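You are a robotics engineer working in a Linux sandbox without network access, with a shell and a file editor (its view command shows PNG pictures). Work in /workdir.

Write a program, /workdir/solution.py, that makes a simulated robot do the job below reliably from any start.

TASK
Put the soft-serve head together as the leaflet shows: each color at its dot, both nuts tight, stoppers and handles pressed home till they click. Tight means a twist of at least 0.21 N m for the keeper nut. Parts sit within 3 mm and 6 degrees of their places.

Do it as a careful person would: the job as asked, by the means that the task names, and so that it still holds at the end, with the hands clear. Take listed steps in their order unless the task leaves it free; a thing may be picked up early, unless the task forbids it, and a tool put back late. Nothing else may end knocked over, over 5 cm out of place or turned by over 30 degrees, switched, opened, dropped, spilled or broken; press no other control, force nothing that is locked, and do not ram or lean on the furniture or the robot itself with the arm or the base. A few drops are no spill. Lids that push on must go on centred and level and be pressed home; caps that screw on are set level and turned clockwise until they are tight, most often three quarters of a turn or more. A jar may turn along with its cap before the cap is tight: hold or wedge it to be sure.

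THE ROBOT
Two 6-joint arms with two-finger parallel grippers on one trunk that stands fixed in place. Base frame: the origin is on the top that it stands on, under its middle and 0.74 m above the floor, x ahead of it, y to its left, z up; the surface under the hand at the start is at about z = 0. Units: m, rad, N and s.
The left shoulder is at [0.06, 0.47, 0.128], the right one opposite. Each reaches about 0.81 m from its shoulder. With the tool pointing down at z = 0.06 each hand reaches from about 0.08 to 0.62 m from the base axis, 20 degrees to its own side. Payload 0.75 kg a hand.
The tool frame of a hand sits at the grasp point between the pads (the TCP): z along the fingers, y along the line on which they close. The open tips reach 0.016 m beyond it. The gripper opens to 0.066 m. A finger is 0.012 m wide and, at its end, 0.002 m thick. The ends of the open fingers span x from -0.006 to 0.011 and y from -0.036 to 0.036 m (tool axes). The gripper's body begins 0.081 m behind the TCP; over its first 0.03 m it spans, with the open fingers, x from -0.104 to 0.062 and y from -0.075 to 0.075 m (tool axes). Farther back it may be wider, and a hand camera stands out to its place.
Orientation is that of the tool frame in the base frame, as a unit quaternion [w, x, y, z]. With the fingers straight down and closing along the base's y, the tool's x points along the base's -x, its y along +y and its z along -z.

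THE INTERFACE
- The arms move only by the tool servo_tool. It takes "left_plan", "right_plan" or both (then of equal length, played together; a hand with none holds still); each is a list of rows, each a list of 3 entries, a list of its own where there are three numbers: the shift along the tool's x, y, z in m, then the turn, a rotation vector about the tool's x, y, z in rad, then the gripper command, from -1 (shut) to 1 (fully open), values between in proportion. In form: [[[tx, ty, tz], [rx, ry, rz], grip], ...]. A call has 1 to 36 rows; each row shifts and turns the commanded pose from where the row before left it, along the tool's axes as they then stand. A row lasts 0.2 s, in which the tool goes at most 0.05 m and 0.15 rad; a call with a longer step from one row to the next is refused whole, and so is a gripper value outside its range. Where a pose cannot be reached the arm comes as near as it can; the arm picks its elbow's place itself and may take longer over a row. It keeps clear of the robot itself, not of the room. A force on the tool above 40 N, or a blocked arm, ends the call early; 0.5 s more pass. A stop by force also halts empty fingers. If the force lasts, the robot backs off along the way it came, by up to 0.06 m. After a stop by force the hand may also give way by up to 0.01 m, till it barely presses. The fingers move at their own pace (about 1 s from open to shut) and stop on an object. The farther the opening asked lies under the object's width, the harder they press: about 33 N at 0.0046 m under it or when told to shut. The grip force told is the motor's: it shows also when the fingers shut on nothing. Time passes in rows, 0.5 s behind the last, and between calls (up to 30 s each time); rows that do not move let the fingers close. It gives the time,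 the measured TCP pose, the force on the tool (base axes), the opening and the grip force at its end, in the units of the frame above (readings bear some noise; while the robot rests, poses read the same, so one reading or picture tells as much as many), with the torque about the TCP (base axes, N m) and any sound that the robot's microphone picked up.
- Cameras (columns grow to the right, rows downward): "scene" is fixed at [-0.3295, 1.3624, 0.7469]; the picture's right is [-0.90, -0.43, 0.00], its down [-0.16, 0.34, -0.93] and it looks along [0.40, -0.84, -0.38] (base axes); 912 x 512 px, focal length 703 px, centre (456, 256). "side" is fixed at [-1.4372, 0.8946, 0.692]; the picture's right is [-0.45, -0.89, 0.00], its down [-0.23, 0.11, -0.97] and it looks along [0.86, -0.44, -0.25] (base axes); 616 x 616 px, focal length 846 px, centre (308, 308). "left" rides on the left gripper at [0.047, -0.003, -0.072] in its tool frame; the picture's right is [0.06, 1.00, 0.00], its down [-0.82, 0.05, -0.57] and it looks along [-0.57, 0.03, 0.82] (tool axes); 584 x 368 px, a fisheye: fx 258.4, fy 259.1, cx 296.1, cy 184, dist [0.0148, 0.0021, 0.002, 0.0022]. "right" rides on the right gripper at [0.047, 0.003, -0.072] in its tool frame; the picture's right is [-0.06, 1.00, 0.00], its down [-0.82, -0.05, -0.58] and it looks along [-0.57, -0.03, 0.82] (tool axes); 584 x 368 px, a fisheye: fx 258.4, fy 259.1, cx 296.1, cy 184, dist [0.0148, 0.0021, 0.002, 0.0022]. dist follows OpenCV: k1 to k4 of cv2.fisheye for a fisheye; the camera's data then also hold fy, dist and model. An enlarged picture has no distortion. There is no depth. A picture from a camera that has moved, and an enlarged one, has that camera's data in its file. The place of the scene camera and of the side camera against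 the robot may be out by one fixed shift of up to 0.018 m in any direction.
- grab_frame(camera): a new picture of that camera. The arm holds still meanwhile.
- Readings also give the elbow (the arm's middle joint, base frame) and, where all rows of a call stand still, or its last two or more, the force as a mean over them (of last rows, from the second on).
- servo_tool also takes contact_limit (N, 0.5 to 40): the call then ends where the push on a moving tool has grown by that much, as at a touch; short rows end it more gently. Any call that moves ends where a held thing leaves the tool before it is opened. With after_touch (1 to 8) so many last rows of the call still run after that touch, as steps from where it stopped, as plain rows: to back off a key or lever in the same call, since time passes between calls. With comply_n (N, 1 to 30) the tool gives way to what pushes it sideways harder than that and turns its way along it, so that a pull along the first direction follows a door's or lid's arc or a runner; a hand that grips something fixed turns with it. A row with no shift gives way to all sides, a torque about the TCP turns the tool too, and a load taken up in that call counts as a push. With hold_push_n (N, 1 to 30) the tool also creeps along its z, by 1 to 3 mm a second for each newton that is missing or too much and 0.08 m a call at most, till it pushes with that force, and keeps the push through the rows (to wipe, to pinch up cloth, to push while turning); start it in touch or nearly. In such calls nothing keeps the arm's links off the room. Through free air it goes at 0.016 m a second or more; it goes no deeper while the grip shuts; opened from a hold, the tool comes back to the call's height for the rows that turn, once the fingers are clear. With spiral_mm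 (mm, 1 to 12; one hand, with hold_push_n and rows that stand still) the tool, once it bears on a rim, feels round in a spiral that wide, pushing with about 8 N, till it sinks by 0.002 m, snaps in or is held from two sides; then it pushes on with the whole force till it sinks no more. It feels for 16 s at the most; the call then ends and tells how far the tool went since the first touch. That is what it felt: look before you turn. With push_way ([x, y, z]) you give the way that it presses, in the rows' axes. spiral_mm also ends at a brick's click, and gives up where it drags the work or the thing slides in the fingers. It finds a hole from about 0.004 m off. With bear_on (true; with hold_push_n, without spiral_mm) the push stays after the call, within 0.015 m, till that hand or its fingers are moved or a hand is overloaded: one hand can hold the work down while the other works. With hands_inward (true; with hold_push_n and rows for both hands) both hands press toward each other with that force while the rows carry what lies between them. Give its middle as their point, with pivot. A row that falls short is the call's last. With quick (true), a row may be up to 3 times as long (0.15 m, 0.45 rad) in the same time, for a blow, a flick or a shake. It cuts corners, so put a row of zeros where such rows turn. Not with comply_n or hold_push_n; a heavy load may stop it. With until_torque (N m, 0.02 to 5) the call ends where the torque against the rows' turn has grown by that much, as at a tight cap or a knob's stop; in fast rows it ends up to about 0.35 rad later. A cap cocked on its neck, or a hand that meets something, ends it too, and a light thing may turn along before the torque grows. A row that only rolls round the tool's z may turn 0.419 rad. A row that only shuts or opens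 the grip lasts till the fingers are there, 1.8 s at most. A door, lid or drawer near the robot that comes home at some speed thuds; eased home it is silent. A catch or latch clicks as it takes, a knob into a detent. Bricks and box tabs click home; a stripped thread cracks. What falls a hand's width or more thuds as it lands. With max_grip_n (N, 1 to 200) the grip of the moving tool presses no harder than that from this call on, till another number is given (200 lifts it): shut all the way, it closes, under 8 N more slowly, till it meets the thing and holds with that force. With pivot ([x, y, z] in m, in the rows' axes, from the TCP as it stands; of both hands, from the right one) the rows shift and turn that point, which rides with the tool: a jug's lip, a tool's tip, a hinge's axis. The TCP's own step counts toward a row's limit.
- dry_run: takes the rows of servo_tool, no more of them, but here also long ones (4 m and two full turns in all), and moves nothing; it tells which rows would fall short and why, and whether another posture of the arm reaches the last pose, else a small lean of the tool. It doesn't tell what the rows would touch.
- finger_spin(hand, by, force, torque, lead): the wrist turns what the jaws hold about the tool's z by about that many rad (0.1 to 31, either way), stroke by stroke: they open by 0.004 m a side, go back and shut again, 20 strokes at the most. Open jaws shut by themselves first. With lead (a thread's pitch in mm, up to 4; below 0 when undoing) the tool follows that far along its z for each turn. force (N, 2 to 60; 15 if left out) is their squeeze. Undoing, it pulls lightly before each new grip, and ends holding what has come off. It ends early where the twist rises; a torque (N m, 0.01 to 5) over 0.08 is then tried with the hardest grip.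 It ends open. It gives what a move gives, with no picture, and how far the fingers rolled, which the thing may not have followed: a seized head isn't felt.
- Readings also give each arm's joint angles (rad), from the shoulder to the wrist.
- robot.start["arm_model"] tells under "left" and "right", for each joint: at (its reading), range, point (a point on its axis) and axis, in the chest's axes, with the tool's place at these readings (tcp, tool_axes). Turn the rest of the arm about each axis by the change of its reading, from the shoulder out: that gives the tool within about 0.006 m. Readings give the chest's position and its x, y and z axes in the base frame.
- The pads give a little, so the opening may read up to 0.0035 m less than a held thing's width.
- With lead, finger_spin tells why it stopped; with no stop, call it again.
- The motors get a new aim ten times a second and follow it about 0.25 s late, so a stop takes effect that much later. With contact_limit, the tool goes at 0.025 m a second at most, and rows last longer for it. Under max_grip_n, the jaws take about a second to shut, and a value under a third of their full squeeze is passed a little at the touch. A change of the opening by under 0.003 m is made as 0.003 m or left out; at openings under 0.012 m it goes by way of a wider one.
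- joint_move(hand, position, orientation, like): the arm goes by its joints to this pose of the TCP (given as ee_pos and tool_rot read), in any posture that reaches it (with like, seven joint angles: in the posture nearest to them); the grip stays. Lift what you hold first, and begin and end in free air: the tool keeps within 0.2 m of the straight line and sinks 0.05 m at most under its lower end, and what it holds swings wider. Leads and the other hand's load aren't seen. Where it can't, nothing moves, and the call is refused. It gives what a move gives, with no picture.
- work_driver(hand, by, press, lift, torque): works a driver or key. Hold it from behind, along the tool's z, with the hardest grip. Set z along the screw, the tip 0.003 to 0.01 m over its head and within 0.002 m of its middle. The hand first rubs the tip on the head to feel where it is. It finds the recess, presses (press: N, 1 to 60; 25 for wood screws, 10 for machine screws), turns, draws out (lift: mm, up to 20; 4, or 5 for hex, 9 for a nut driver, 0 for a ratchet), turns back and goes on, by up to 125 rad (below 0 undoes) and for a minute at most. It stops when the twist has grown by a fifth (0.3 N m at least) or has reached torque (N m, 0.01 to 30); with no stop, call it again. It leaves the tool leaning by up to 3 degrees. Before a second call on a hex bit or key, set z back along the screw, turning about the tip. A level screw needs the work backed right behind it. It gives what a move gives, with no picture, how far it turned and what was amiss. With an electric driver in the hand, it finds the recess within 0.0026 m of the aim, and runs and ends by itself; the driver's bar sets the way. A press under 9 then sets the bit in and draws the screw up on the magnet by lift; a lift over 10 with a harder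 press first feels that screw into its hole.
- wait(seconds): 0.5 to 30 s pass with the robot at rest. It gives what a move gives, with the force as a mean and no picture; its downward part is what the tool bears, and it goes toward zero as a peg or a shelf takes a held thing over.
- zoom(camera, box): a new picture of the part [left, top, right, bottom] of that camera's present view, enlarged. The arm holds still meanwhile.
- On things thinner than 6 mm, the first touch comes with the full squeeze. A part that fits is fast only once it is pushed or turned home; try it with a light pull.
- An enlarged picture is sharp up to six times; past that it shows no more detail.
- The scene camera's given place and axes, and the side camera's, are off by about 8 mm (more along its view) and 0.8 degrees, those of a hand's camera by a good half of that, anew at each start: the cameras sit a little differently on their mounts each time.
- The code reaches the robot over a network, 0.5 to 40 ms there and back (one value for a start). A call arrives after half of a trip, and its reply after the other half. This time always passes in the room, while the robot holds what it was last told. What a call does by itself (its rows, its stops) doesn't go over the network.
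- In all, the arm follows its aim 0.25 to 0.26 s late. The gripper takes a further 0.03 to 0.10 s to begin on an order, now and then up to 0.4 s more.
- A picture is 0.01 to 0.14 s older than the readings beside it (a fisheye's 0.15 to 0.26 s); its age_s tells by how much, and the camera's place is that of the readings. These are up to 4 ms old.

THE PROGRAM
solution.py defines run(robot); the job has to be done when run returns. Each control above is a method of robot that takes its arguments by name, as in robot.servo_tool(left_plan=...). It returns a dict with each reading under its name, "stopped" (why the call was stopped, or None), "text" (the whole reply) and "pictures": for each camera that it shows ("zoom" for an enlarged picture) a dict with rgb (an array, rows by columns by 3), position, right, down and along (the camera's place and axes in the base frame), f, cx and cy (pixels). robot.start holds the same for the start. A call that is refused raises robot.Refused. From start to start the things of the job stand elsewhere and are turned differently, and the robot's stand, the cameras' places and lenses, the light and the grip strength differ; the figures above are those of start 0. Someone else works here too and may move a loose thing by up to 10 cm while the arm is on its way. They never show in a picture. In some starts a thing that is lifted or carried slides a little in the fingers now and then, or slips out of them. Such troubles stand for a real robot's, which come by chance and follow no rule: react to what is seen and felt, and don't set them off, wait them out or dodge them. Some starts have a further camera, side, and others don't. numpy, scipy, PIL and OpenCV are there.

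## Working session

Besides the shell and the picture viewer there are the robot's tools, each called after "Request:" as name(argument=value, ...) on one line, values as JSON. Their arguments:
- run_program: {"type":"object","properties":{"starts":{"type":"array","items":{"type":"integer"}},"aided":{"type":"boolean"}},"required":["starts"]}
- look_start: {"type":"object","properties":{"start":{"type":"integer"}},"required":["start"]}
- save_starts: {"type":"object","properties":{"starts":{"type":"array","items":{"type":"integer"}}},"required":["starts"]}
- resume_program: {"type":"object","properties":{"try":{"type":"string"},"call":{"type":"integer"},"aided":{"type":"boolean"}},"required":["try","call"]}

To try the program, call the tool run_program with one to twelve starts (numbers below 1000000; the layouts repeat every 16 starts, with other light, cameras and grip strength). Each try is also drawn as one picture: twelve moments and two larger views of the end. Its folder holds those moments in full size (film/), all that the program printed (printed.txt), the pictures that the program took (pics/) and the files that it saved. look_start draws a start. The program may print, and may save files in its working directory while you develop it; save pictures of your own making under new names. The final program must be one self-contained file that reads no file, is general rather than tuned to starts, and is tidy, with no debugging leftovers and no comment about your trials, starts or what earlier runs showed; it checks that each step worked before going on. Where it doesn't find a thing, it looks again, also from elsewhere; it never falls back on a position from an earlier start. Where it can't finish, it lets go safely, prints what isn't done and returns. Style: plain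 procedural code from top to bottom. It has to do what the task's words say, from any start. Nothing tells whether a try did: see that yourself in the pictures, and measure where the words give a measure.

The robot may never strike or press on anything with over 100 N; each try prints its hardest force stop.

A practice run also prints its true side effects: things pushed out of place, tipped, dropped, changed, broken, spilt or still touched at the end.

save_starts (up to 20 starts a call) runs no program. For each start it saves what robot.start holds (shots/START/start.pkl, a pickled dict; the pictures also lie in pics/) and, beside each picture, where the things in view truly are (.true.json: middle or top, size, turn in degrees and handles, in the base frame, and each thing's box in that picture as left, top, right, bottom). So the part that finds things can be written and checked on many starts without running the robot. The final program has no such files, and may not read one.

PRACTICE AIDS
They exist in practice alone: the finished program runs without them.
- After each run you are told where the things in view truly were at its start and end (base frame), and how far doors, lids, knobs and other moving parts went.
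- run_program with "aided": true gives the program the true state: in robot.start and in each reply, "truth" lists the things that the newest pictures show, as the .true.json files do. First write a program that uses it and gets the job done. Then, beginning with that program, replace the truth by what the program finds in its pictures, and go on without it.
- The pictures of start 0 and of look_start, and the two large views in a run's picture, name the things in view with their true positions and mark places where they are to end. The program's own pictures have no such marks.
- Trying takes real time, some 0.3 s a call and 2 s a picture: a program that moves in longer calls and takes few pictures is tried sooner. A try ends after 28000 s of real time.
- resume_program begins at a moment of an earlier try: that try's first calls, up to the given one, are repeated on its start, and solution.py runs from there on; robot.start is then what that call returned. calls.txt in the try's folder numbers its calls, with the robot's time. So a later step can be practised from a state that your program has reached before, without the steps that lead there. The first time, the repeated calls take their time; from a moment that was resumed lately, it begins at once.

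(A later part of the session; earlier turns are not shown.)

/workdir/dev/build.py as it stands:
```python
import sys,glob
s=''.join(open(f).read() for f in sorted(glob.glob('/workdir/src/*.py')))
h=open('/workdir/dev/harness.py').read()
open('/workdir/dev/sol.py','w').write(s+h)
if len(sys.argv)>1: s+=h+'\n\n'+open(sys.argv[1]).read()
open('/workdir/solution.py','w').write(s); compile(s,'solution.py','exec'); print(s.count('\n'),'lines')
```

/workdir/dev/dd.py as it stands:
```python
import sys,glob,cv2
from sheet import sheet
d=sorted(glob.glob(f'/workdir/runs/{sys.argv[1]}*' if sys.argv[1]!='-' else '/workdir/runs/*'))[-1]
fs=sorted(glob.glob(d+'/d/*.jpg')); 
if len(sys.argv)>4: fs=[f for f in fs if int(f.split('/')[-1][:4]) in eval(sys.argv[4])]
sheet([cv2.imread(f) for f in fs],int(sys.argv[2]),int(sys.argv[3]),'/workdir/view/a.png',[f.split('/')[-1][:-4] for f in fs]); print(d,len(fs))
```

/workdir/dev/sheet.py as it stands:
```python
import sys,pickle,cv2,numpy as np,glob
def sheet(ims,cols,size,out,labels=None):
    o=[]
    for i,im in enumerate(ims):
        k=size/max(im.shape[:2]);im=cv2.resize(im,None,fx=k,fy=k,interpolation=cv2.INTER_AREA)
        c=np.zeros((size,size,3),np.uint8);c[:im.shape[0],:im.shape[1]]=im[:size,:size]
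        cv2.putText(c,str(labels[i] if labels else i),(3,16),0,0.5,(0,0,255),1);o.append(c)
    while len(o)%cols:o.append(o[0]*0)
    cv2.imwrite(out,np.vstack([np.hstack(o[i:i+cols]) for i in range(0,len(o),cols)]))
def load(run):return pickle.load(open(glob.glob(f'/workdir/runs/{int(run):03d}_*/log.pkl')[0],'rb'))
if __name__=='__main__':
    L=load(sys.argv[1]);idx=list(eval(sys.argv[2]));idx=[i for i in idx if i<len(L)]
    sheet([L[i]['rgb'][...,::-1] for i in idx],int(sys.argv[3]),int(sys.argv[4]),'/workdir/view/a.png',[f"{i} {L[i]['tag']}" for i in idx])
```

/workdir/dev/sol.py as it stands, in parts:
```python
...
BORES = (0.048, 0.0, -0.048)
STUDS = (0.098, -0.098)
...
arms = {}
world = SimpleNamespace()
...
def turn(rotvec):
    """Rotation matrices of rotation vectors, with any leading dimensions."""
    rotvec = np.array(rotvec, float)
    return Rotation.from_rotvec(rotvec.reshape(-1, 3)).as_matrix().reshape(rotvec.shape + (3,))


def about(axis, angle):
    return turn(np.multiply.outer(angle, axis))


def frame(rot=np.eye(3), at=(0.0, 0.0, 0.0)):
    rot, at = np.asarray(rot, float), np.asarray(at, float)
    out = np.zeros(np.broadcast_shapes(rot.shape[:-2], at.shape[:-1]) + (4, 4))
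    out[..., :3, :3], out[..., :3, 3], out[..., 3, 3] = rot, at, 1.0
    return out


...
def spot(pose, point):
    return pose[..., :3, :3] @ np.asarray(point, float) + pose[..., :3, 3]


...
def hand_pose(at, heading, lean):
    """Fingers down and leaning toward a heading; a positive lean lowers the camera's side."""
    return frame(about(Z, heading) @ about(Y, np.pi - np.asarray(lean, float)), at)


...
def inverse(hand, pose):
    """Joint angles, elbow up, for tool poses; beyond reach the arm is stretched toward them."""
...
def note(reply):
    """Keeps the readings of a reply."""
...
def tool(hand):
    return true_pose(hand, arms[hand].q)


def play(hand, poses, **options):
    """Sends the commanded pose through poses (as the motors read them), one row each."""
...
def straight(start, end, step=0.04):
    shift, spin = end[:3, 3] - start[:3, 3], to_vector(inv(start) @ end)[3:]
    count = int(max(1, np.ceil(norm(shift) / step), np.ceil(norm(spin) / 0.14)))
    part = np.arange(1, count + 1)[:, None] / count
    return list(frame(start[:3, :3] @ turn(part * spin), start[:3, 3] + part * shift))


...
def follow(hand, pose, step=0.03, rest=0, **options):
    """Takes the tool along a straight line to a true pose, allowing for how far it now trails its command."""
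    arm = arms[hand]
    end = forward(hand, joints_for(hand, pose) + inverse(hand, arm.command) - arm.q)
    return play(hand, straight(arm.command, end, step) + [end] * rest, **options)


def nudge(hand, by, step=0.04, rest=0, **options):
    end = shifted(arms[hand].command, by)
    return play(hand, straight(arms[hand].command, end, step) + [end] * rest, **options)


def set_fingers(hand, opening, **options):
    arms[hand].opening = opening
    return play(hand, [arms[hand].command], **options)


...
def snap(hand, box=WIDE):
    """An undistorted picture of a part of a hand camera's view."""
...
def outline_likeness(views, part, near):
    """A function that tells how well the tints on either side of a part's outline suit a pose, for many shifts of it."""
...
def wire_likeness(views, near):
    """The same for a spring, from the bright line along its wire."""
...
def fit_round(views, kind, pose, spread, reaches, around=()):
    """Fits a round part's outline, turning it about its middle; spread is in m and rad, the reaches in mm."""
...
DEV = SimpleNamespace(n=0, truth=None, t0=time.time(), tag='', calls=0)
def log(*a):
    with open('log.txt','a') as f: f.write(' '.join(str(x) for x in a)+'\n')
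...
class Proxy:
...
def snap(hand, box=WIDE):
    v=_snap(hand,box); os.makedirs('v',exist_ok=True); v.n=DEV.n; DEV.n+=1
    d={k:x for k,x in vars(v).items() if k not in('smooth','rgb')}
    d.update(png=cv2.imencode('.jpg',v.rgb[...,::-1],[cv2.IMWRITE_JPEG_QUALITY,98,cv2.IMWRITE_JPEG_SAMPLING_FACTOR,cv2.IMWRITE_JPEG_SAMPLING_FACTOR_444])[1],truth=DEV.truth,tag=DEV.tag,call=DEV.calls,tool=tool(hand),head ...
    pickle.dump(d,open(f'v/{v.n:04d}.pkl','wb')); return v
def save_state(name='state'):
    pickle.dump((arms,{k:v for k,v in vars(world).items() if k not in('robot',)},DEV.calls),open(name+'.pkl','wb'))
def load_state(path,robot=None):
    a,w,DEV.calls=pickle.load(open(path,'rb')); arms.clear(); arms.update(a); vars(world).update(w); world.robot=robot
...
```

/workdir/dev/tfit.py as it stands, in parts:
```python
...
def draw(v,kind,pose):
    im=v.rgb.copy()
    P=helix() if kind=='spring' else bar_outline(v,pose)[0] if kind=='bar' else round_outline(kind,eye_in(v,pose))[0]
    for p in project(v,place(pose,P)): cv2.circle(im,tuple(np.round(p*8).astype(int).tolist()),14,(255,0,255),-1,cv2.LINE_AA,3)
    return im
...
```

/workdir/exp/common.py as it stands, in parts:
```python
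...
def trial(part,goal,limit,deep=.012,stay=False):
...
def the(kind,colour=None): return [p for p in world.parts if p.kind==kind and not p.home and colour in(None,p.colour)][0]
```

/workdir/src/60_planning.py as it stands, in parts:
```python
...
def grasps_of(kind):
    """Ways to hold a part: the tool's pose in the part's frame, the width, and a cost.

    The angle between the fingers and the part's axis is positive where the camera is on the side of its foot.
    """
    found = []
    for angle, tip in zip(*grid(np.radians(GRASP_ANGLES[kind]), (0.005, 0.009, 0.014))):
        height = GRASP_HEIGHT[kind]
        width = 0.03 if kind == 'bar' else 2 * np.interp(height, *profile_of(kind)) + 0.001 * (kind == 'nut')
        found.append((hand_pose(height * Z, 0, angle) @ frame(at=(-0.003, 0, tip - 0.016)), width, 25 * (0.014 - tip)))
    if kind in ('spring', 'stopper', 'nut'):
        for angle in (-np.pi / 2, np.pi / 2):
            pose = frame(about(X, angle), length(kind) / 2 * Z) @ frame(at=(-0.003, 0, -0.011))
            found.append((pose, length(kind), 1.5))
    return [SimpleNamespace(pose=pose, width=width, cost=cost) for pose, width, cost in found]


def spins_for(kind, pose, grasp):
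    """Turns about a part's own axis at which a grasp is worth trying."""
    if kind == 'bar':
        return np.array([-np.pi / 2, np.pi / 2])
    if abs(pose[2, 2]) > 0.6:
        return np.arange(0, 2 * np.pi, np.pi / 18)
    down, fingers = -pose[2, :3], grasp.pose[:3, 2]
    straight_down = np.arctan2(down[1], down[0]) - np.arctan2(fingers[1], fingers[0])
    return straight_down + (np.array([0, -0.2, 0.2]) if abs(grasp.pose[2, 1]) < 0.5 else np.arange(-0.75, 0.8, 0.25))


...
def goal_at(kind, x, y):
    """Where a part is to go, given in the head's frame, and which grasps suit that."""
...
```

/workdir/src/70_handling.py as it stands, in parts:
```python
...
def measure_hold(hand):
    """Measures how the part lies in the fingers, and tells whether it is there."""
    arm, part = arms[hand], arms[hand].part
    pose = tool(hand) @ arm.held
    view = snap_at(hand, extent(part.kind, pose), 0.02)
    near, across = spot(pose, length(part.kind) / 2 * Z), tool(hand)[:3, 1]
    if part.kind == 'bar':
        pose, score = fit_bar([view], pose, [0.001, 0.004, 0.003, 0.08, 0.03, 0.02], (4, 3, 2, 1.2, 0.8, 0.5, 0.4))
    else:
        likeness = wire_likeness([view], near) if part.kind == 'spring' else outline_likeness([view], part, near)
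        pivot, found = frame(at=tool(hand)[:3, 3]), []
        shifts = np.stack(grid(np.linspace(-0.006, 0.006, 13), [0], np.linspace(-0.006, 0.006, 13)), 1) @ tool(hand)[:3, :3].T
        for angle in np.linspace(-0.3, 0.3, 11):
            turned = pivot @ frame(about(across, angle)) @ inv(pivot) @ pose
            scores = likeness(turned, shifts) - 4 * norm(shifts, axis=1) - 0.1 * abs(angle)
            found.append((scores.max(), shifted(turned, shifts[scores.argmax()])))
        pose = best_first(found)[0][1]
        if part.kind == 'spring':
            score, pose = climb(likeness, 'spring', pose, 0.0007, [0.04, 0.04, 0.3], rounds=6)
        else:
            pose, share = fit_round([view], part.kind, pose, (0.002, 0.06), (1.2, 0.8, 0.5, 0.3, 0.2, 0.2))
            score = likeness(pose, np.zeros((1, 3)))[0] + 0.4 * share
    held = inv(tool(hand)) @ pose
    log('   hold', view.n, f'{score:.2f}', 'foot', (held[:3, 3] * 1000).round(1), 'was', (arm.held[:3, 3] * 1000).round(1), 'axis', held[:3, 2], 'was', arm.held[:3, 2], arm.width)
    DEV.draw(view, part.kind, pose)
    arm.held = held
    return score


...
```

```bash
cd /workdir; cat $(ls -d runs/* | tail -1)/log.txt | cut -c1-200; tail -1 $(ls -d runs/* | tail -1)/calls.txt; cd dev; python3 dd.py - 5 360
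```

```text
===== spring coil left 0.35 0.3 0.05 False call 221
   last look 0 0.41 [-0.0008  0.0007  0.0005  0.0017 -0.0229 -0.1487]
   lower 3 [-0.2 -0.   0.1] [ 3.  3. -3.] [-1.5  0.1  2.1]
   grip 0.0205 32.9
   hold 1 0.44 foot [ 6.9  0.5 23.2] was [ 7.8 -0.4 22. ] axis [-0.2713 -0.0074 -0.9625] was [-0.2751  0.0224 -0.9612] 0.0205
   goal posture [0.0596] [-1.0875  0.41    1.3371 -0.1453  1.1446  0.5272]
   hold 2 0.38 foot [ 8.9  0.3 22.8] was [ 6.9  0.5 23.2] axis [-0.2696  0.0202 -0.9628] was [-0.2713 -0.0074 -0.9625] 0.0205
   lower 3 [-0.6 -0.  -3.2] [11. -1. -1.] [ 2.9 -3.5  0.9]
0 [-0.3 -0.1 60.1] [ 1.6 -2.8  1. ]
1 [-0.2 -0.1 56.5] [ 1.3 -3.9  1.1]
2 [-0.2  0.5 45.9] [ 2.6 -3.9  1.3]
3 [-0.1  0.7 36.3] [ 2.  -2.9  0.4]
4 [-0.6  1.6 26.3] [ 1.1 -3.4  0.2]
5 [-0.7  0.5 19.2] [ 1.7 -1.4  0.4]
6 [-0.8  1.2 10.8] [ 1.3 -2.   0.8]
7 [-0.8  1.   7.2] [-0.7 -2.   0.7]
8 [-0.9  1.1  4.1] [ 1.4 -1.2  0.8]
9 [-0.9  1.2  1.4] [ 0.7 -1.7  1.6]
10 [-0.9  0.5 -0.2] [ 0.4 -0.6  5.5]
11 [-0.4 -0.3 -0.2] [ 1.4 -0.5 11.5]
foot z 0.1118322419790308
[('return spring', [0.279, 0.002, 0.127], 2)]
[('return spring', [0.28, 0.002, 0.127], 0)]
===== spring coil left 0.15 0.14 0.0 False call 249
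   last look 5 0.40 [-0.0006 -0.0001 -0.0013  0.0074 -0.0078 -0.0524]
   lower 3 [ 0.3 -0.2  0.7] [-2. -1. -1.] [ 1.1 -0.4  1.5]
   grip 0.0207 33.1
   hold 6 0.37 foot [ 1.1  0.3 23. ] was [ 2.8  0.2 23. ] axis [-0.014  -0.0021 -0.9999] was [-0.0038 -0.0139 -0.9999] 0.0207
   goal posture [0.0001] [-1.0967  0.4135  1.3105 -0.0003  1.3887  0.2873]
   hold 7 0.39 foot [ 1.6  0.3 27.9] was [ 1.1  0.3 23. ] axis [-0.0208  0.0125 -0.9997] was [-0.014  -0.0021 -0.9999] 0.0207
   lower 2 [ 0.3  0.3 -4. ] [13.  4. -1.] [ 2.9 -4.5  1.4]
0 [ 0.4  0.  59.2] [ 2.4 -4.8  0.8]
1 [ 0.6 -0.1 57. ] [ 2.7 -4.7  1.9]
2 [ 0.4  0.5 44.2] [ 3.4 -5.5  0.6]
3 [ 0.2  0.7 33.8] [ 3.7 -5.5  2.3]
4 [-0.5  0.7 24.1] [ 2.9 -4.9  0.5]
5 [-0.4  0.5 15.2] [ 2.7 -4.7  1.1]
6 [-0.2  0.2  6.3] [ 3.3 -7.1  1.1]
7 [-0.4  0.2  3.7] [ 4.4 -5.8  0.8]
8 [-0.1  0.1  1. ] [ 3.1 -6.   1.6]
9 [ 0.1 -0.1 -2. ] [ 3.5 -6.5  1.6]
10 [ 0.1 -0.2 -4.8] [ 3.  -6.3  1.9]
11 [ 0.  -0.2 -5.7] [ 1.8 -5.3  7.5]
foot z 0.10628659659264211
[('return spring', [0.279, 0.051, 0.127], 2)]
[('return spring', [0.28, 0.05, 0.127], 0)]
===== spring coil left 0.13 0.13 0.0 False call 275
   last look 10 0.36 [ 0.0013  0.0003  0.0025 -0.0241 -0.0293 -0.001 ]
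   lower 3 [-0.3  0.7 -0.8] [2. 3. 2.] [0.5 1.  0.8]
   grip 0.0209 32.7
   hold 11 0.36 foot [ 0.4  0.9 24. ] was [ 2.5  0.3 22.1] axis [ 0.0059 -0.0436 -0.999 ] was [ 0.022  -0.0218 -0.9995] 0.0209
   goal posture [0.0016] [-1.0419  0.2464  1.5609 -0.0044  1.2753 -1.4962]
   hold 12 0.36 foot [-1.9  1.6 31.1] was [ 0.4  0.9 24. ] axis [-0.0765  0.0361 -0.9964] was [ 0.0059 -0.0436 -0.999 ] 0.0209
   lower 4 [ 0.4 -0.  -3.2] [ 6.  1. -4.] [ 1.3 -1.4  1.4]
0 [ 0.   0.2 60.2] [ 1.8 -1.6  3.5]
1 [ 0.1  0.1 60.1] [ 0.4 -1.5  8.4]
foot z 0.17211050359075444
[('return spring', [0.276, 0.094, 0.192], 5)]
   [call 292 t=610.2] None :: heard: thud
[('return spring', [0.28, 0.05, 0.127], 0)]
===== bar metal right 0.4 0.32 0.08 False call 293
   last look 15 0.79 [-0.0002 -0.0011 -0.0007 -0.0095  0.0196  0.0035]
   lower 3 [ 0.3 -0.5  0. ] [-6. -0. -1.] [-0.3 -5.5  0.2]
   grip 0.0293 32.8
   hold 16 0.68 foot [4.4 0.1 9.7] was [ 4.4 -0.1 10.3] axis [-0.3384  0.0218 -0.9408] was [-0.3394  0.0225 -0.9404] 0.0293
   goal posture [0.5379] [ 1.2909  0.6958  0.8056 -0.3334  1.4993  1.3086]
   hold 17 0.68 foot [ 3.8 -0.  10.4] was [4.4 0.1 9.7] axis [-0.3381  0.0224 -0.9409] was [-0.3384  0.0218 -0.9408] 0.0293
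   lower 9 [-0.3 -0.  -1.7] [-8.  2. -1.] [0.3 0.5 0.3]
0 [ 0.6  0.3 24.3] [1.4 5.9 1.2]
1 [ 0.5  0.3 18.9] [1.9 6.7 0.1]
2 [ 0.7  0.5 12.5] [2.1 7.9 0.8]
3 [0.7 0.7 7.2] [2.7 9.9 1. ]
4 [0.7 0.3 1.4] [ 3.  10.2  0.8]
5 [ 0.4 -0.3 -1.3] [2.5 9.2 0.2]
6 [ 0.4 -0.2 -1.4] [2.3 8.1 2.6]
7 [ 0.5  0.1 -1.6] [1.5 7.6 4. ]
8 [ 0.3  0.2 -1.8] [2.3 8.3 5.2]
9 [ 0.2  0.  -1.8] [1.4 6.4 7.5]
10 [ 0.3 -0.1 -1.9] [ 1.1  5.1 10.7]
foot z 0.14009293742843623
[('keeper bar', [0.279, 0.05, 0.145], 0)]
[('keeper bar', [0.28, 0.05, 0.145], 0)]
432 658.5 s zoom
/workdir/runs/015_start2 20
```

View /workdir/view/a.png

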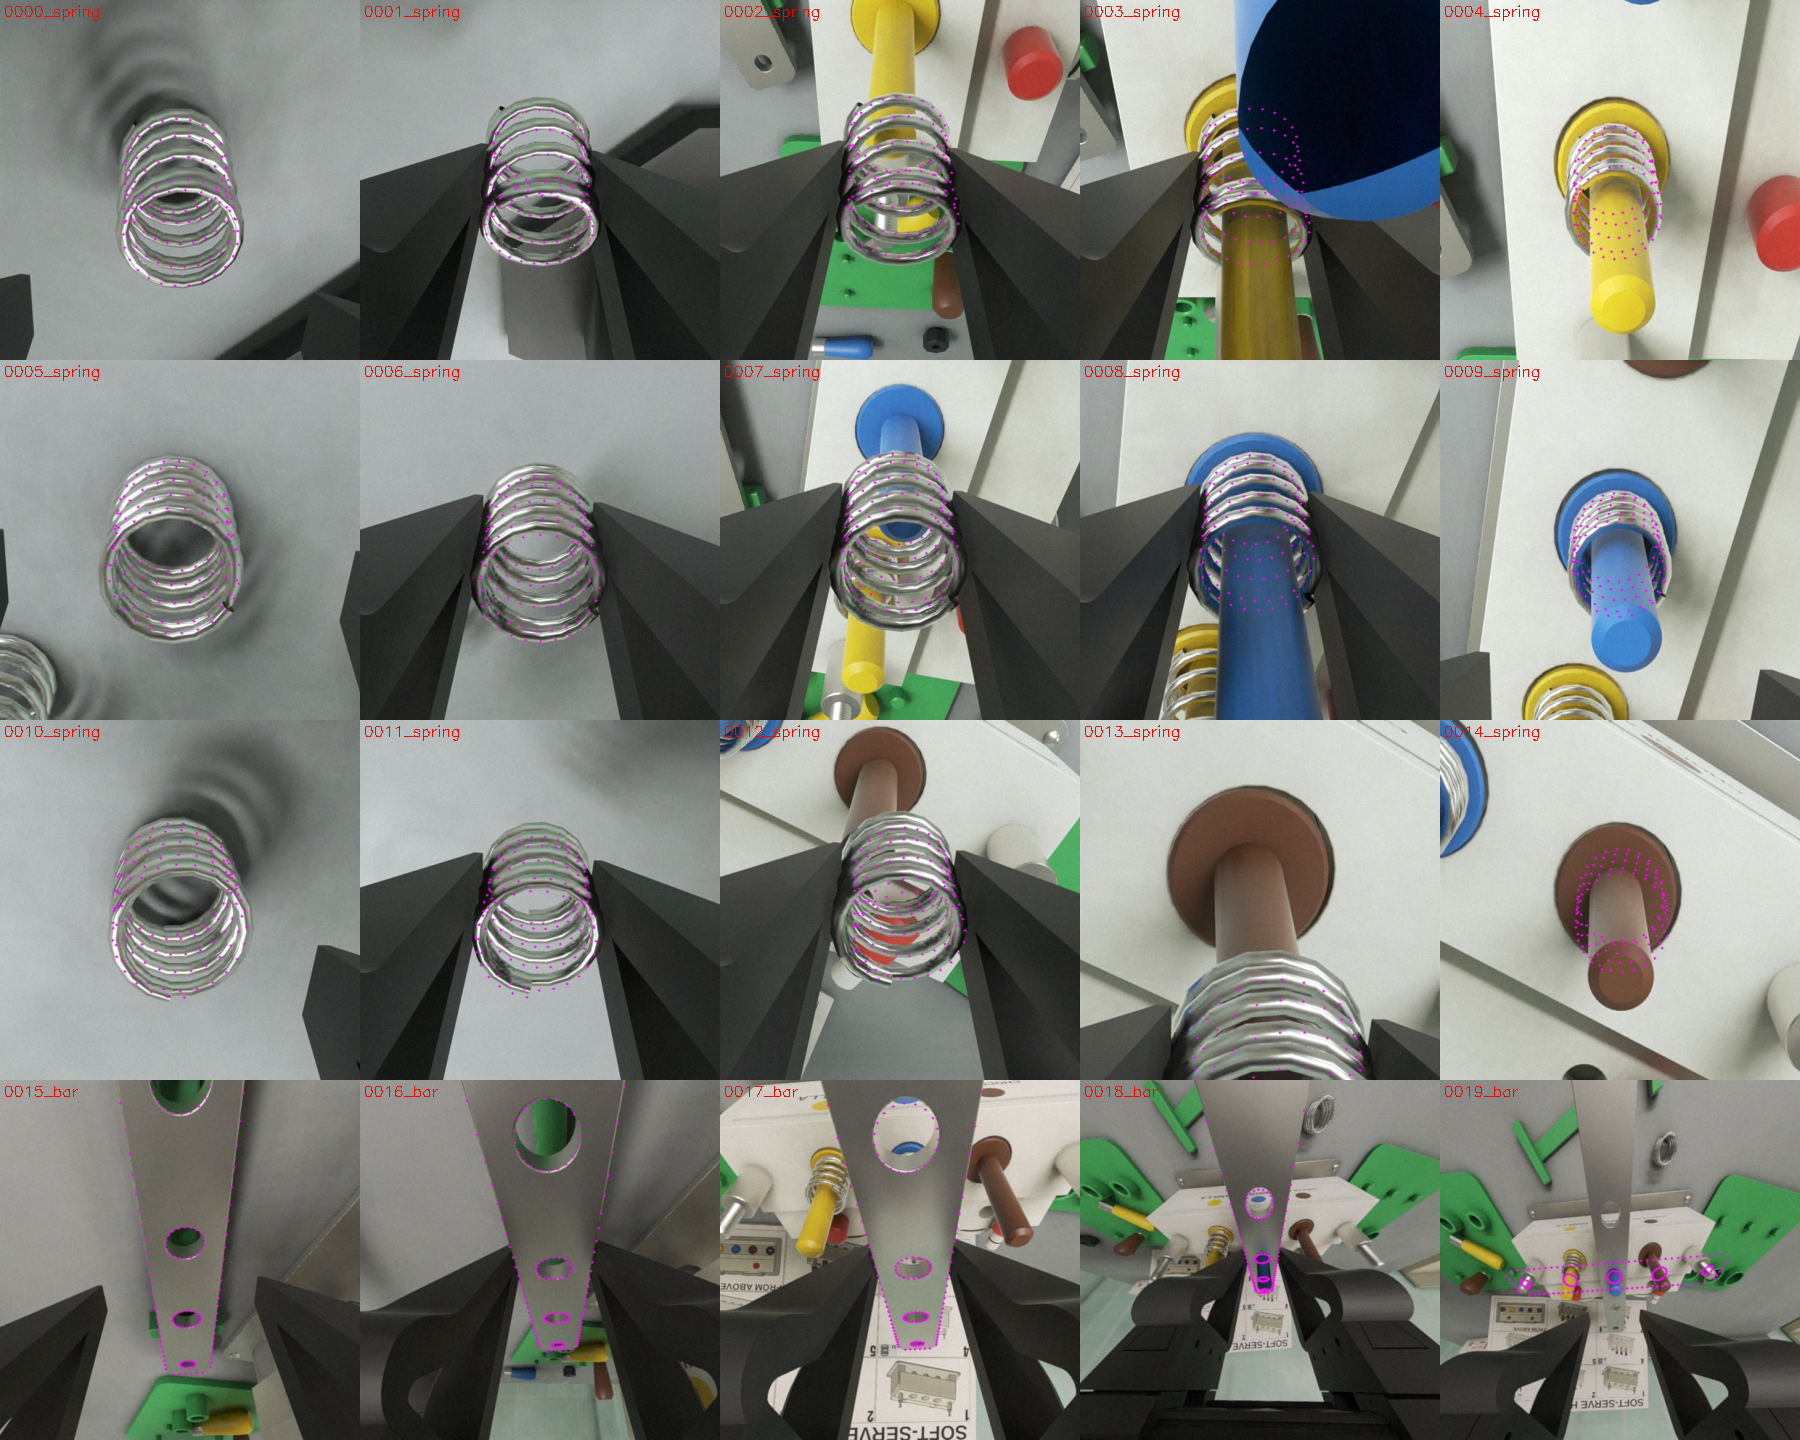

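```bash
cd /workdir
python3 - <<'E'
p='src/60_planning.py'; s=open(p).read()
s=s.replace("hand_pose(height * Z, 0, angle) @","hand_pose(height * Z, np.pi / 2 * (kind == 'bar'), angle) @")
s=s.replace("return np.array([-np.pi / 2, np.pi / 2])\n    if abs","return np.array([0, np.pi])\n    if abs")
open(p,'w').write(s)
p='src/70_handling.py'; s=open(p).read()
a=s.index("    else:\n        likeness = wire_likeness([view], near) if"); b=s.index("    held = inv(tool(hand)) @ pose")
s=s[:a]+'''    elif part.kind == 'spring':
        score = wire_likeness([view], near)(pose, np.zeros((1, 3)))[0]
    else:
        likeness = outline_likeness([view], part, near)
        pose, share = fit_round([view], part.kind, pose, (0.001, 0.03), (0.8, 0.5, 0.3, 0.2, 0.2))
        score = likeness(pose, np.zeros((1, 3)))[0] + 0.4 * share
'''+s[b:]
open(p,'w').write(s)
E
cat exp/common.py > exp/s3.py; cat >> exp/s3.py <<'E'
def run(robot):
    load_state('/workdir/runs/014_start2/state.pkl',Proxy(robot))
    try:
        for k in (2,1,0): trial(the('spring'),goal_at('spring',0,BORES[k]),5)
        trial(the('bar'),goal_at('bar',0,0),10,.03)
        hand=trial([p for p in world.parts if p.kind=='nut'][0],goal_at('nut',0,STUDS[1]),6,.03,stay=True)
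    except Exception: log(traceback.format_exc())
    save_state()
E
python3 dev/build.py exp/s3.py
```

```text
1507 lines
```

Request:
resume_program(try="014_start2", call=307, aided=true)

```text
start 2: the program ran to its end; ended at 712 s after 169 calls; force stops 0; side effects: ss nut1 is still touched; picture: runs/016_start2/film.png
truly, at the start (base frame, m): chocolate draw valve middle [0.359, 0.222, 0.072], turned -102.0 degrees; return spring middle [0.215, 0.447, 0.015], turned 1.0 degrees; twist draw valve middle [0.382, 0.332, 0.072], turned -102.0 degrees; return spring middle [0.153, 0.201, 0.015], turned -156.0 degrees; vanilla draw valve middle [0.371, 0.277, 0.072], turned -102.0 degrees; return spring middle [0.165, 0.247, 0.015], turned 3.0 degrees; keeper bar middle [0.175, 0.029, 0.018], turned -70.0 degrees; chocolate draw handle middle [0.332, -0.225, 0.042], turned -90.0 degrees; twist draw handle middle [0.239, -0.404, 0.012], turned -94.0 degrees; vanilla draw handle middle [0.291, -0.192, 0.02], turned -133.0 degrees; prime stopper middle [0.085, -0.091, 0.009], turned 43.0 degrees; keeper nut middle [0.115, -0.229, 0.01], turned -141.0 degrees; prime stopper middle [0.152, -0.132, 0.009], turned -118.0 degrees; keeper nut middle [0.342, -0.378, 0.01], turned 28.0 degrees; valve board middle [0.329, 0.286, 0.014], turned -102.0 degrees; soft-serve head leaflet middle [0.516, -0.075, 0.133], turned -98.0 degrees
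truly, at the end (base frame, m): chocolate draw valve middle [0.28, 0.097, 0.114], turned 59.0 degrees; return spring middle [0.28, 0.002, 0.127], turned 135.0 degrees; twist draw valve middle [0.28, 0.05, 0.114], turned -102.0 degrees; return spring middle [0.28, 0.097, 0.127], turned -95.0 degrees; vanilla draw valve middle [0.28, 0.001, 0.114], turned -132.0 degrees; return spring middle [0.281, 0.05, 0.127], turned 69.0 degrees; keeper bar middle [0.28, 0.05, 0.146], turned 90.0 degrees; chocolate draw handle middle [0.332, -0.225, 0.042], turned -90.0 degrees; twist draw handle middle [0.239, -0.404, 0.012], turned -94.0 degrees; vanilla draw handle middle [0.291, -0.192, 0.02], turned -133.0 degrees; prime stopper middle [0.328, -0.012, 0.1], turned -31.0 degrees; keeper nut middle [0.115, -0.229, 0.01], turned -141.0 degrees; prime stopper middle [0.34, 0.125, 0.109], turned 77.0 degrees; keeper nut middle [0.28, -0.048, 0.167], turned 124.0 degrees; bar rest middle [0.175, 0.029, 0.007], turned -70.0 degrees; soft-serve head leaflet middle [0.516, -0.075, 0.133], turned -98.0 degrees
```

```bash
cd /workdir; awk '/===== bar/{f=1} f||!/^[0-9]+ \[/' $(ls -d runs/* | tail -1)/log.txt | cut -c1-200; tail -1 $(ls -d runs/* | tail -1)/calls.txt; cd dev; python3 dd.py - 5 380 "range(15,40)"
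```

```text
===== spring coil left 0.35 0.3 0.05 False call 221
   last look 0 0.40 [-0.0012  0.0007  0.0003  0.0057 -0.0182  0.047 ]
   lower 4 [-0.6  0.1 -0.2] [ 1.  2. -0.] [0.  0.  0.5]
   grip 0.0205 32.8
   hold 1 0.33 foot [ 7.8 -0.4 21.6] was [ 7.8 -0.4 21.6] axis [-0.2651  0.0231 -0.9639] was [-0.2651  0.0231 -0.9639] 0.0205
   goal posture [0.0534] [-1.1     0.4099  1.3409 -0.1139  1.1307  0.5208]
   hold 2 0.28 foot [ 7.8 -0.4 21.6] was [ 7.8 -0.4 21.6] axis [-0.2651  0.0231 -0.9639] was [-0.2651  0.0231 -0.9639] 0.0205
   lower 4 [ 0.1 -0.3 -3.7] [4. 4. 2.] [ 2.  -2.9  1. ]
foot z 0.1122031278311034
[('return spring', [0.28, 0.002, 0.127], 1)]
[('return spring', [0.28, 0.002, 0.127], 0)]
===== spring coil left 0.15 0.14 0.0 False call 250
   last look 5 0.40 [-0.0004  0.0002 -0.001   0.0066 -0.0147 -0.0302]
   lower 4 [-0.   0.4 -0. ] [-1.  5. -3.] [-0.4 -0.3  1.3]
   grip 0.0207 32.9
   hold 6 0.23 foot [ 2.7  0.3 22.9] was [ 2.7  0.3 22.9] axis [-0.0014 -0.0203 -0.9998] was [-0.0014 -0.0203 -0.9998] 0.0207
   goal posture [0.0005] [-1.0899  0.4104  1.3156 -0.0017  1.3804 -1.1447]
   hold 7 0.26 foot [ 2.7  0.3 22.9] was [ 2.7  0.3 22.9] axis [-0.0014 -0.0203 -0.9998] was [-0.0014 -0.0203 -0.9998] 0.0207
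   lower 9 [-0.1 -0.  -5.9] [-4. -0.  2.] [-0.6  0.6 -2. ]
foot z 0.11192963515595462
[('return spring', [0.281, 0.05, 0.127], 2)]
[('return spring', [0.281, 0.05, 0.127], 0)]
===== spring coil left 0.13 0.13 0.0 False call 284
   last look 10 0.35 [ 0.0004 -0.0012 -0.0005 -0.0545 -0.0569  0.0177]
   lower 9 [-0.6  0.4 -1.2] [4. 1. 4.] [-0.6  0.1 -0.1]
   grip 0.0209 32.9
   hold 11 0.28 foot [ 2.5  0.7 21.7] was [ 2.5  0.7 21.7] axis [ 0.0487 -0.0413 -0.998 ] was [ 0.0487 -0.0413 -0.998 ] 0.0209
   goal posture [0.0028] [-1.0466  0.3289  1.4478 -0.0049  1.4116  0.5101]
   hold 12 0.28 foot [ 2.5  0.7 21.7] was [ 2.5  0.7 21.7] axis [ 0.0487 -0.0413 -0.998 ] was [ 0.0487 -0.0413 -0.998 ] 0.0209
   lower 2 [-0.  -0.2  0.3] [3. 2. 2.] [ 1.9 -1.2  1.3]
foot z 0.11282117567013888
[('return spring', [0.279, 0.099, 0.127], 2)]
[('return spring', [0.28, 0.098, 0.127], 0)]
===== bar metal right 0.4 0.32 0.08 False call 315
   last look 15 0.77 [-0.0004 -0.0012 -0.0004 -0.011   0.0226  0.0032]
   lower 4 [ 0.4 -0.3 -1. ] [-5.  4. -0.] [-0.3 -7.1  0.1]
   grip 0.0293 32.8
   hold 16 0.67 foot [4.  0.  9.3] was [ 4.1 -0.1  9.7] axis [-0.3379  0.029  -0.9407] was [-0.3367  0.0215 -0.9414] 0.0293
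   goal posture [0.0863] [ 1.1181  0.5386  1.0809  0.1763  1.2019 -0.4673]
   hold 17 0.55 foot [ 3.5 -0.  10.1] was [4.  0.  9.3] axis [-0.3356  0.0378 -0.9412] was [-0.3379  0.029  -0.9407] 0.0293
   lower 8 [ 0.3 -0.   0.4] [-4. -1. -1.] [-1.9 -5.4 -2.5]
0 [ 0.7  1.9 36.6] [0.8 0.9 0.9]
1 [ 0.7  2.3 32.6] [0.4 0.8 1.2]
2 [ 0.9  1.7 26.9] [0.9 1.8 0.6]
3 [ 0.3  1.4 20.6] [1.1 1.3 0.5]
4 [ 0.1  1.9 18.7] [1.1 2.2 0.3]
5 [-0.   1.4 12.4] [2.  3.7 0.2]
6 [0.2 1.8 9.5] [1.5 2.5 0.4]
7 [0.2 1.3 5. ] [ 0.6  2.6 -0.3]
8 [0.2 1.5 1.3] [ 1.1  2.  -0.3]
9 [ 0.2  2.1 -0.8] [1.9 2.1 6.2]
10 [ 0.1  2.2 -0.9] [0.6 1.8 7.9]
foot z 0.14113178323580033
[('keeper bar', [0.28, 0.051, 0.146], 0)]
[('keeper bar', [0.28, 0.05, 0.146], 0)]
===== nut black right 0.23 0.23 0.0 False call 348
   last look 20 1.19 [ 0.0006 -0.0006 -0.0018 -0.0202 -0.0154  0.0016]
   lower 3 [ 0.2 -0.3  0.2] [-2.  3.  1.] [ 0.2 -0.8  1.2]
   grip 0.0268 32.9
   hold 21 0.85 foot [ 2.2  0.1 24.4] was [ 3.   0.1 23.9] axis [ 0.0304 -0.0121 -0.9995] was [ 0.025  -0.008  -0.9997] 0.0268
   goal posture [0.0007] [ 1.0947  0.446   1.1203 -0.0012  1.5829  0.5904]
   hold 22 0.89 foot [ 2.1  0.3 25. ] was [ 2.2  0.1 24.4] axis [ 0.0028 -0.0216 -0.9998] was [ 0.0304 -0.0121 -0.9995] 0.0268
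   lower 3 [ 0.5  0.  -0.5] [ 2. -5.  2.] [2.6 5.5 1.6]
0 [-0.4  0.3 13.1] [2.6 5.4 1.2]
1 [-0.3  0.3 11.1] [3.7 5.  3. ]
2 [ 0.7  0.7 10.1] [3.4 6.3 4.8]
3 [1.2 0.3 7.4] [4.1 6.7 2.7]
4 [1.3 0.9 5.2] [4.2 6.1 5.2]
5 [1.3 1.1 5.2] [3.4 6.3 9.7]
foot z 0.15516465475402497
[('keeper nut', [0.28, -0.048, 0.167], 0)]
476 711.8 s zoom
/workdir/runs/016_start2 9
```

View /workdir/view/a.png

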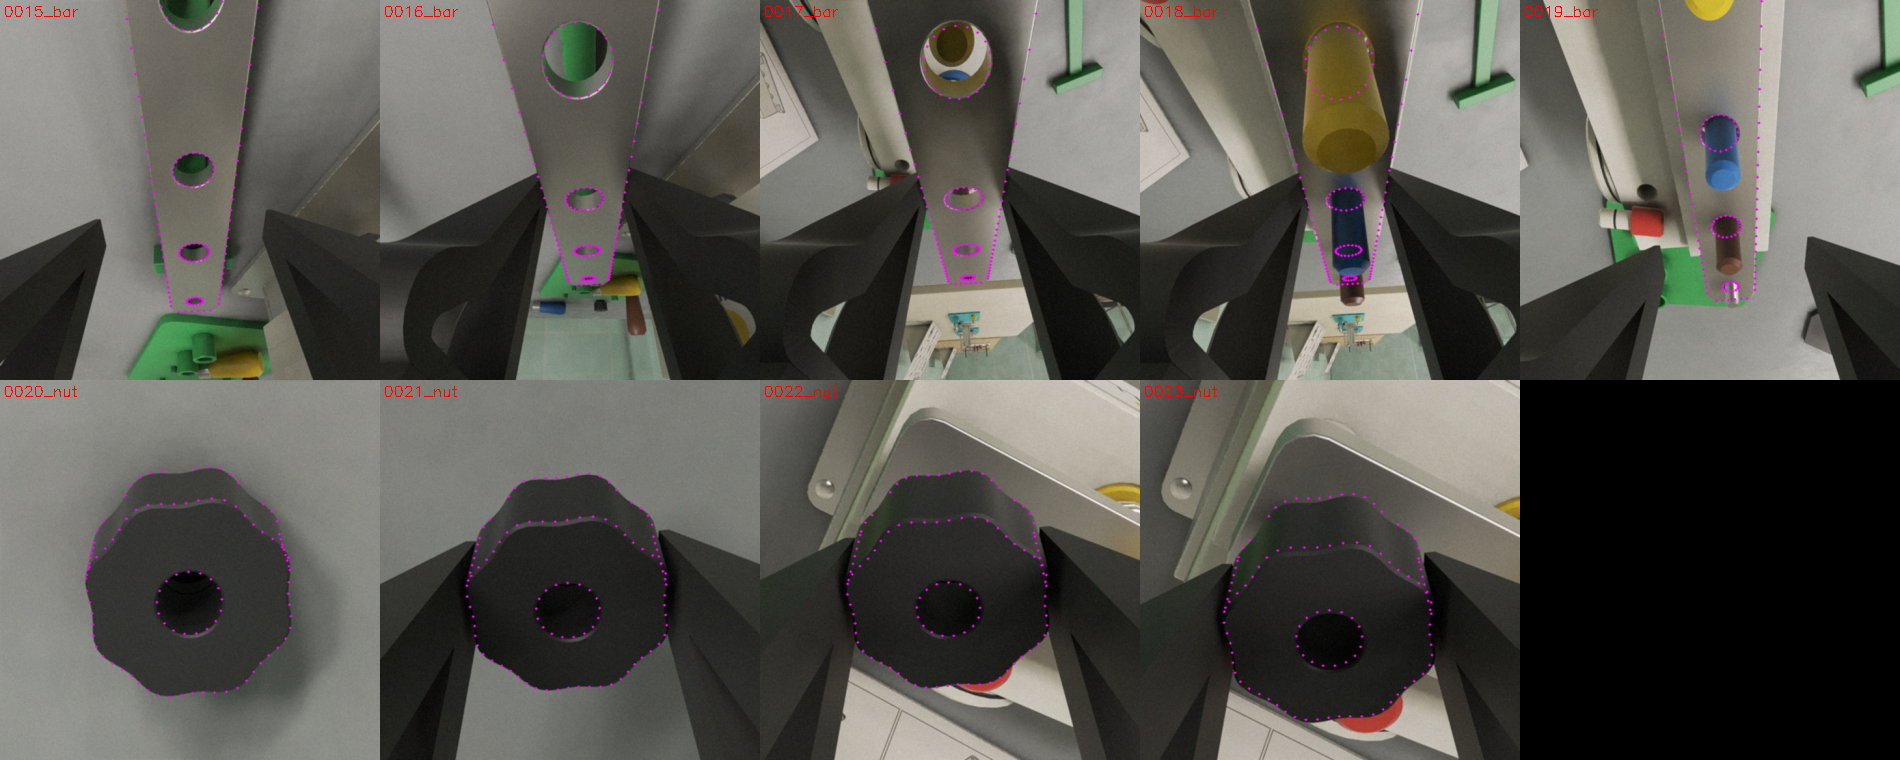

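```bash
cd /workdir; cat exp/common.py > exp/s4.py; cat >> exp/s4.py <<'E'
def run(robot):
    load_state('/workdir/runs/016_start2/state.pkl',Proxy(robot))
    hand='right'; arm=arms[hand]; goal=goal_at('nut',0,STUDS[1])
    def st(tag):
        v=snap(hand,[230,120,360,250]); log(tag,(spot(inv(goal.pose)@tool(hand),arm.held[:3,3])*1000).round(1),'q6',arm.q[5].round(2),arm.force,arm.torque,arm.width,[(t['centre'],t['yaw'],t.get('tilt')) for t in DEV.truth if 'nut' in t['name'] and t['centre'][2]>.1]); DEV.draw(v,'nut',tool(hand)@arm.held)
    try:
        nudge(hand,.004*Z); st('start')
        for k in range(2):
            end=arm.command@frame(about(Z,1.0)); play(hand,straight(arm.command,end)); st('roll')
        for k in range(5):
            note(world.robot.finger_spin(hand=hand,by=3.14,force=20,torque=0.3,lead=2.0)); arm.command=arm.read; st('spin')
            if k==0: log(world.reply['text'])
    except Exception: log(traceback.format_exc())
    save_state()
E
python3 dev/build.py exp/s4.py
```

```text
1513 lines
```

Request:
resume_program(try="016_start2", call=476, aided=true)

```text
start 2: the program ran to its end; ended at 876 s after 16 calls; force stops 0; side effects: none; picture: runs/017_start2/film.png
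truly, at the start (base frame, m): chocolate draw valve middle [0.359, 0.222, 0.072], turned -102.0 degrees; return spring middle [0.215, 0.447, 0.015], turned 1.0 degrees; twist draw valve middle [0.382, 0.332, 0.072], turned -102.0 degrees; return spring middle [0.153, 0.201, 0.015], turned -156.0 degrees; vanilla draw valve middle [0.371, 0.277, 0.072], turned -102.0 degrees; return spring middle [0.165, 0.247, 0.015], turned 3.0 degrees; keeper bar middle [0.175, 0.029, 0.018], turned -70.0 degrees; chocolate draw handle middle [0.332, -0.225, 0.042], turned -90.0 degrees; twist draw handle middle [0.239, -0.404, 0.012], turned -94.0 degrees; vanilla draw handle middle [0.291, -0.192, 0.02], turned -133.0 degrees; prime stopper middle [0.085, -0.091, 0.009], turned 43.0 degrees; keeper nut middle [0.115, -0.229, 0.01], turned -141.0 degrees; prime stopper middle [0.152, -0.132, 0.009], turned -118.0 degrees; keeper nut middle [0.342, -0.378, 0.01], turned 28.0 degrees; valve board middle [0.329, 0.286, 0.014], turned -102.0 degrees; soft-serve head leaflet middle [0.516, -0.075, 0.133], turned -98.0 degrees
truly, at the end (base frame, m): chocolate draw valve middle [0.28, 0.098, 0.114], turned 59.0 degrees; return spring middle [0.281, 0.001, 0.127], turned 136.0 degrees; twist draw valve middle [0.28, 0.05, 0.114], turned -102.0 degrees; return spring middle [0.28, 0.097, 0.127], turned -95.0 degrees; vanilla draw valve middle [0.28, 0.001, 0.114], turned -133.0 degrees; return spring middle [0.28, 0.049, 0.127], turned 69.0 degrees; keeper bar middle [0.281, 0.051, 0.146], turned 90.0 degrees; chocolate draw handle middle [0.332, -0.225, 0.042], turned -90.0 degrees; twist draw handle middle [0.239, -0.404, 0.012], turned -94.0 degrees; vanilla draw handle middle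 [0.291, -0.192, 0.02], turned -133.0 degrees; prime stopper middle [0.328, -0.012, 0.1], turned -31.0 degrees; keeper nut middle [0.115, -0.229, 0.01], turned -141.0 degrees; prime stopper middle [0.34, 0.125, 0.109], turned 77.0 degrees; keeper nut middle [0.28, -0.048, 0.164], turned -52.0 degrees; bar rest middle [0.175, 0.029, 0.007], turned -70.0 degrees; handle board middle [0.29, -0.225, 0.015], turned -90.0 degrees
```

```bash
cd /workdir; cat $(ls -d runs/* | tail -1)/log.txt | cut -c1-420; tail -1 $(ls -d runs/* | tail -1)/calls.txt; cd dev; python3 dd.py - 4 380
```

```text
start [1.4 1.1 5.1] q6 0.6 [2.5 3.8 0.8] [-0.07 -0.1  -0.02] 0.0266 [([0.28, -0.048, 0.167], 124.0, 0)]
roll [ 1.7 -0.1  4.9] q6 1.59 [ 0.2 -0.4 -0.3] [-0.2  -0.01  0.05] 0.0266 [([0.28, -0.048, 0.167], 68.0, 0)]
roll [ 0.6 -1.1  4.8] q6 2.59 [-2.7 -5.6  6.4] [-0.13  0.27  0.06] 0.0266 [([0.28, -0.048, 0.167], 11.0, 0)]
   [call 370 t=738.3] None :: fingers rolled: 3.142 | strokes: 2
spin [ 1.3  4.3 -1.8] q6 2.59 [-1.55 -2.83 -2.32] [ 0.06 -0.04  0.02] 0.0634 [([0.28, -0.048, 0.166], -163.0, 0)]
time_s: 738.3
left_ee_pos: [0.2772, 0.5153, 0.3534]
left_tool_rot: [0.0, -0.09, 0.996, 0.004]
left_contact_force: [-1.0, -0.3, 0.2]
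left_mean force: [-0.13, -0.09, -0.1]
left_wrist_torque: [-0.01, 0.0, 0.0]
left_width: 0.0328
left_gripper_force: 0.0
left_joint angles: [-0.199, -0.365, 0.0, 1.51, -0.009, 1.995, -0.023]
left_elbow: [0.0089, 0.4601, 0.4301]
right_ee_pos: [0.2796, -0.0413, 0.1737]
right_tool_rot: [0.004, 0.676, 0.737, 0.011]
right_contact_force: [-1.1, -3.0, -1.6]
right_mean force: [-1.55, -2.83, -2.32]
right_wrist_torque: [0.06, -0.04, 0.02]
right_width: 0.0634
right_gripper_force: 0.1
right_joint angles: [1.103, 0.424, 0.0, 1.157, -0.016, 1.539, 2.588]
right_elbow: [0.1401, -0.3108, 0.3769]
chest position: [-0.0, 0.0001, 0.128]
chest axes: [[1.0, 0.0, 0.0], [0.0, 1.0, 0.0], [0.0, 0.0, 1.0]]
fingers rolled: 3.142
strokes: 2
   [call 371 t=756.0] None :: fingers rolled: 3.142 | strokes: 2
spin [-1.4 -0.6 -7.2] q6 2.59 [2.53 4.9  1.36] [-0.09  0.02  0.  ] 0.0414 [([0.28, -0.048, 0.166], 18.0, 0)]
   [call 372 t=799.7] None :: fingers rolled: 3.142 | strokes: 5
spin [-0.6  1.8 -8.7] q6 2.08 [-0.58 -1.45 -1.16] [ 0.09 -0.03 -0.01] 0.0414 [([0.28, -0.048, 0.165], 164.0, 0)]
   [call 373 t=823.3] the twist at the wrist rose to the torque asked for :: fingers rolled: 0.611 | strokes: 3 | stopped: the twist at the wrist rose to the torque asked for
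spin [ 0.1 -2.3 -8.8] q6 0.05 [-0.54 -1.6  -0.35] [ 0.05 -0.04 -0.02] 0.0396 [([0.28, -0.048, 0.165], 99.0, 0)]
   [call 374 t=876.1] the twist at the wrist rose to the torque asked for :: fingers rolled: 2.635 | strokes: 5 | stopped: the twist at the wrist rose to the torque asked for
spin [  0.   -0.6 -11.4] q6 -0.2 [-0.22 -0.52  0.1 ] [-0.07  0.    0.01] 0.066 [([0.28, -0.048, 0.164], -52.0, 0)]
492 876.1 s zoom
/workdir/runs/017_start2 8
```

View /workdir/view/a.png

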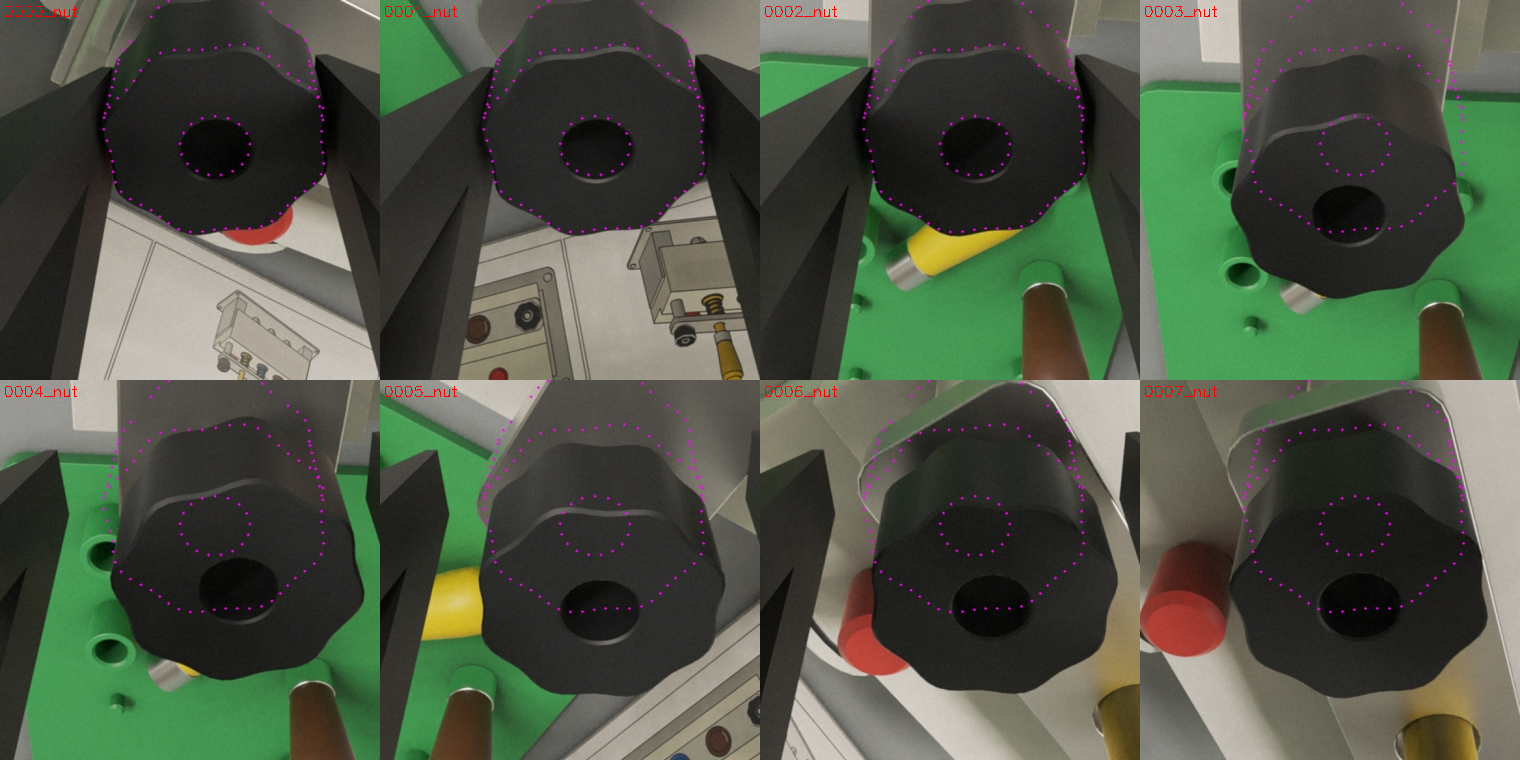

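```bash
cd /workdir
cat exp/common.py > exp/s4.py; cat >> exp/s4.py <<'E'
def run(robot):
    load_state('/workdir/runs/016_start2/state.pkl',Proxy(robot))
    hand='right'; arm=arms[hand]; goal=goal_at('nut',0,STUDS[1])
    def st(tag,pic=True):
        if pic: v=snap(hand,[230,120,360,250])
        log(tag,(spot(inv(goal.pose),tool(hand)[:3,3])*1000).round(1),'q6',arm.q[5].round(3),(inverse(hand,arm.command)[5]-arm.q[5]).round(3),arm.force,arm.torque,arm.width,[(t['centre'],t['yaw'],t.get('tilt')) for t in DEV.truth if 'nut' in t['name'] and t['centre'][2]>.1] if pic else '')
    def roll(to,step,**o):
        by=to-inverse(hand,arm.command)[5]; n=int(abs(by)/step)+1
        return play(hand,[arm.command@frame(about(Z,by*k/n)) for k in range(1,n+1)],**o)
    try:
        nudge(hand,.004*Z); st('start'); z=.157
        for k in range(9):
            if not roll(2.7,.1,until_torque=.1): break
            st('rolled'); set_fingers(hand,.038); roll(-2.7,.4)
            T=tool(hand); T=frame(turn(np.cross(T[:3,2],-Z))@T[:3,:3],[*goal.pose[:2,3],z+.024]); z-=.00107
            follow(hand,T,step=.002); st('back',False)
            set_fingers(hand,0.); st('shut',False)
        st('stopped')
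        for k in range(16):
            roll(inverse(hand,arm.command)[5]+.02,.01); st('creep',k%5==0)
            if abs(arm.torque[2])>.45: break
        st('end')
    except Exception: log(traceback.format_exc())
    save_state()
E
python3 dev/build.py exp/s4.py
```

```text
1523 lines
```

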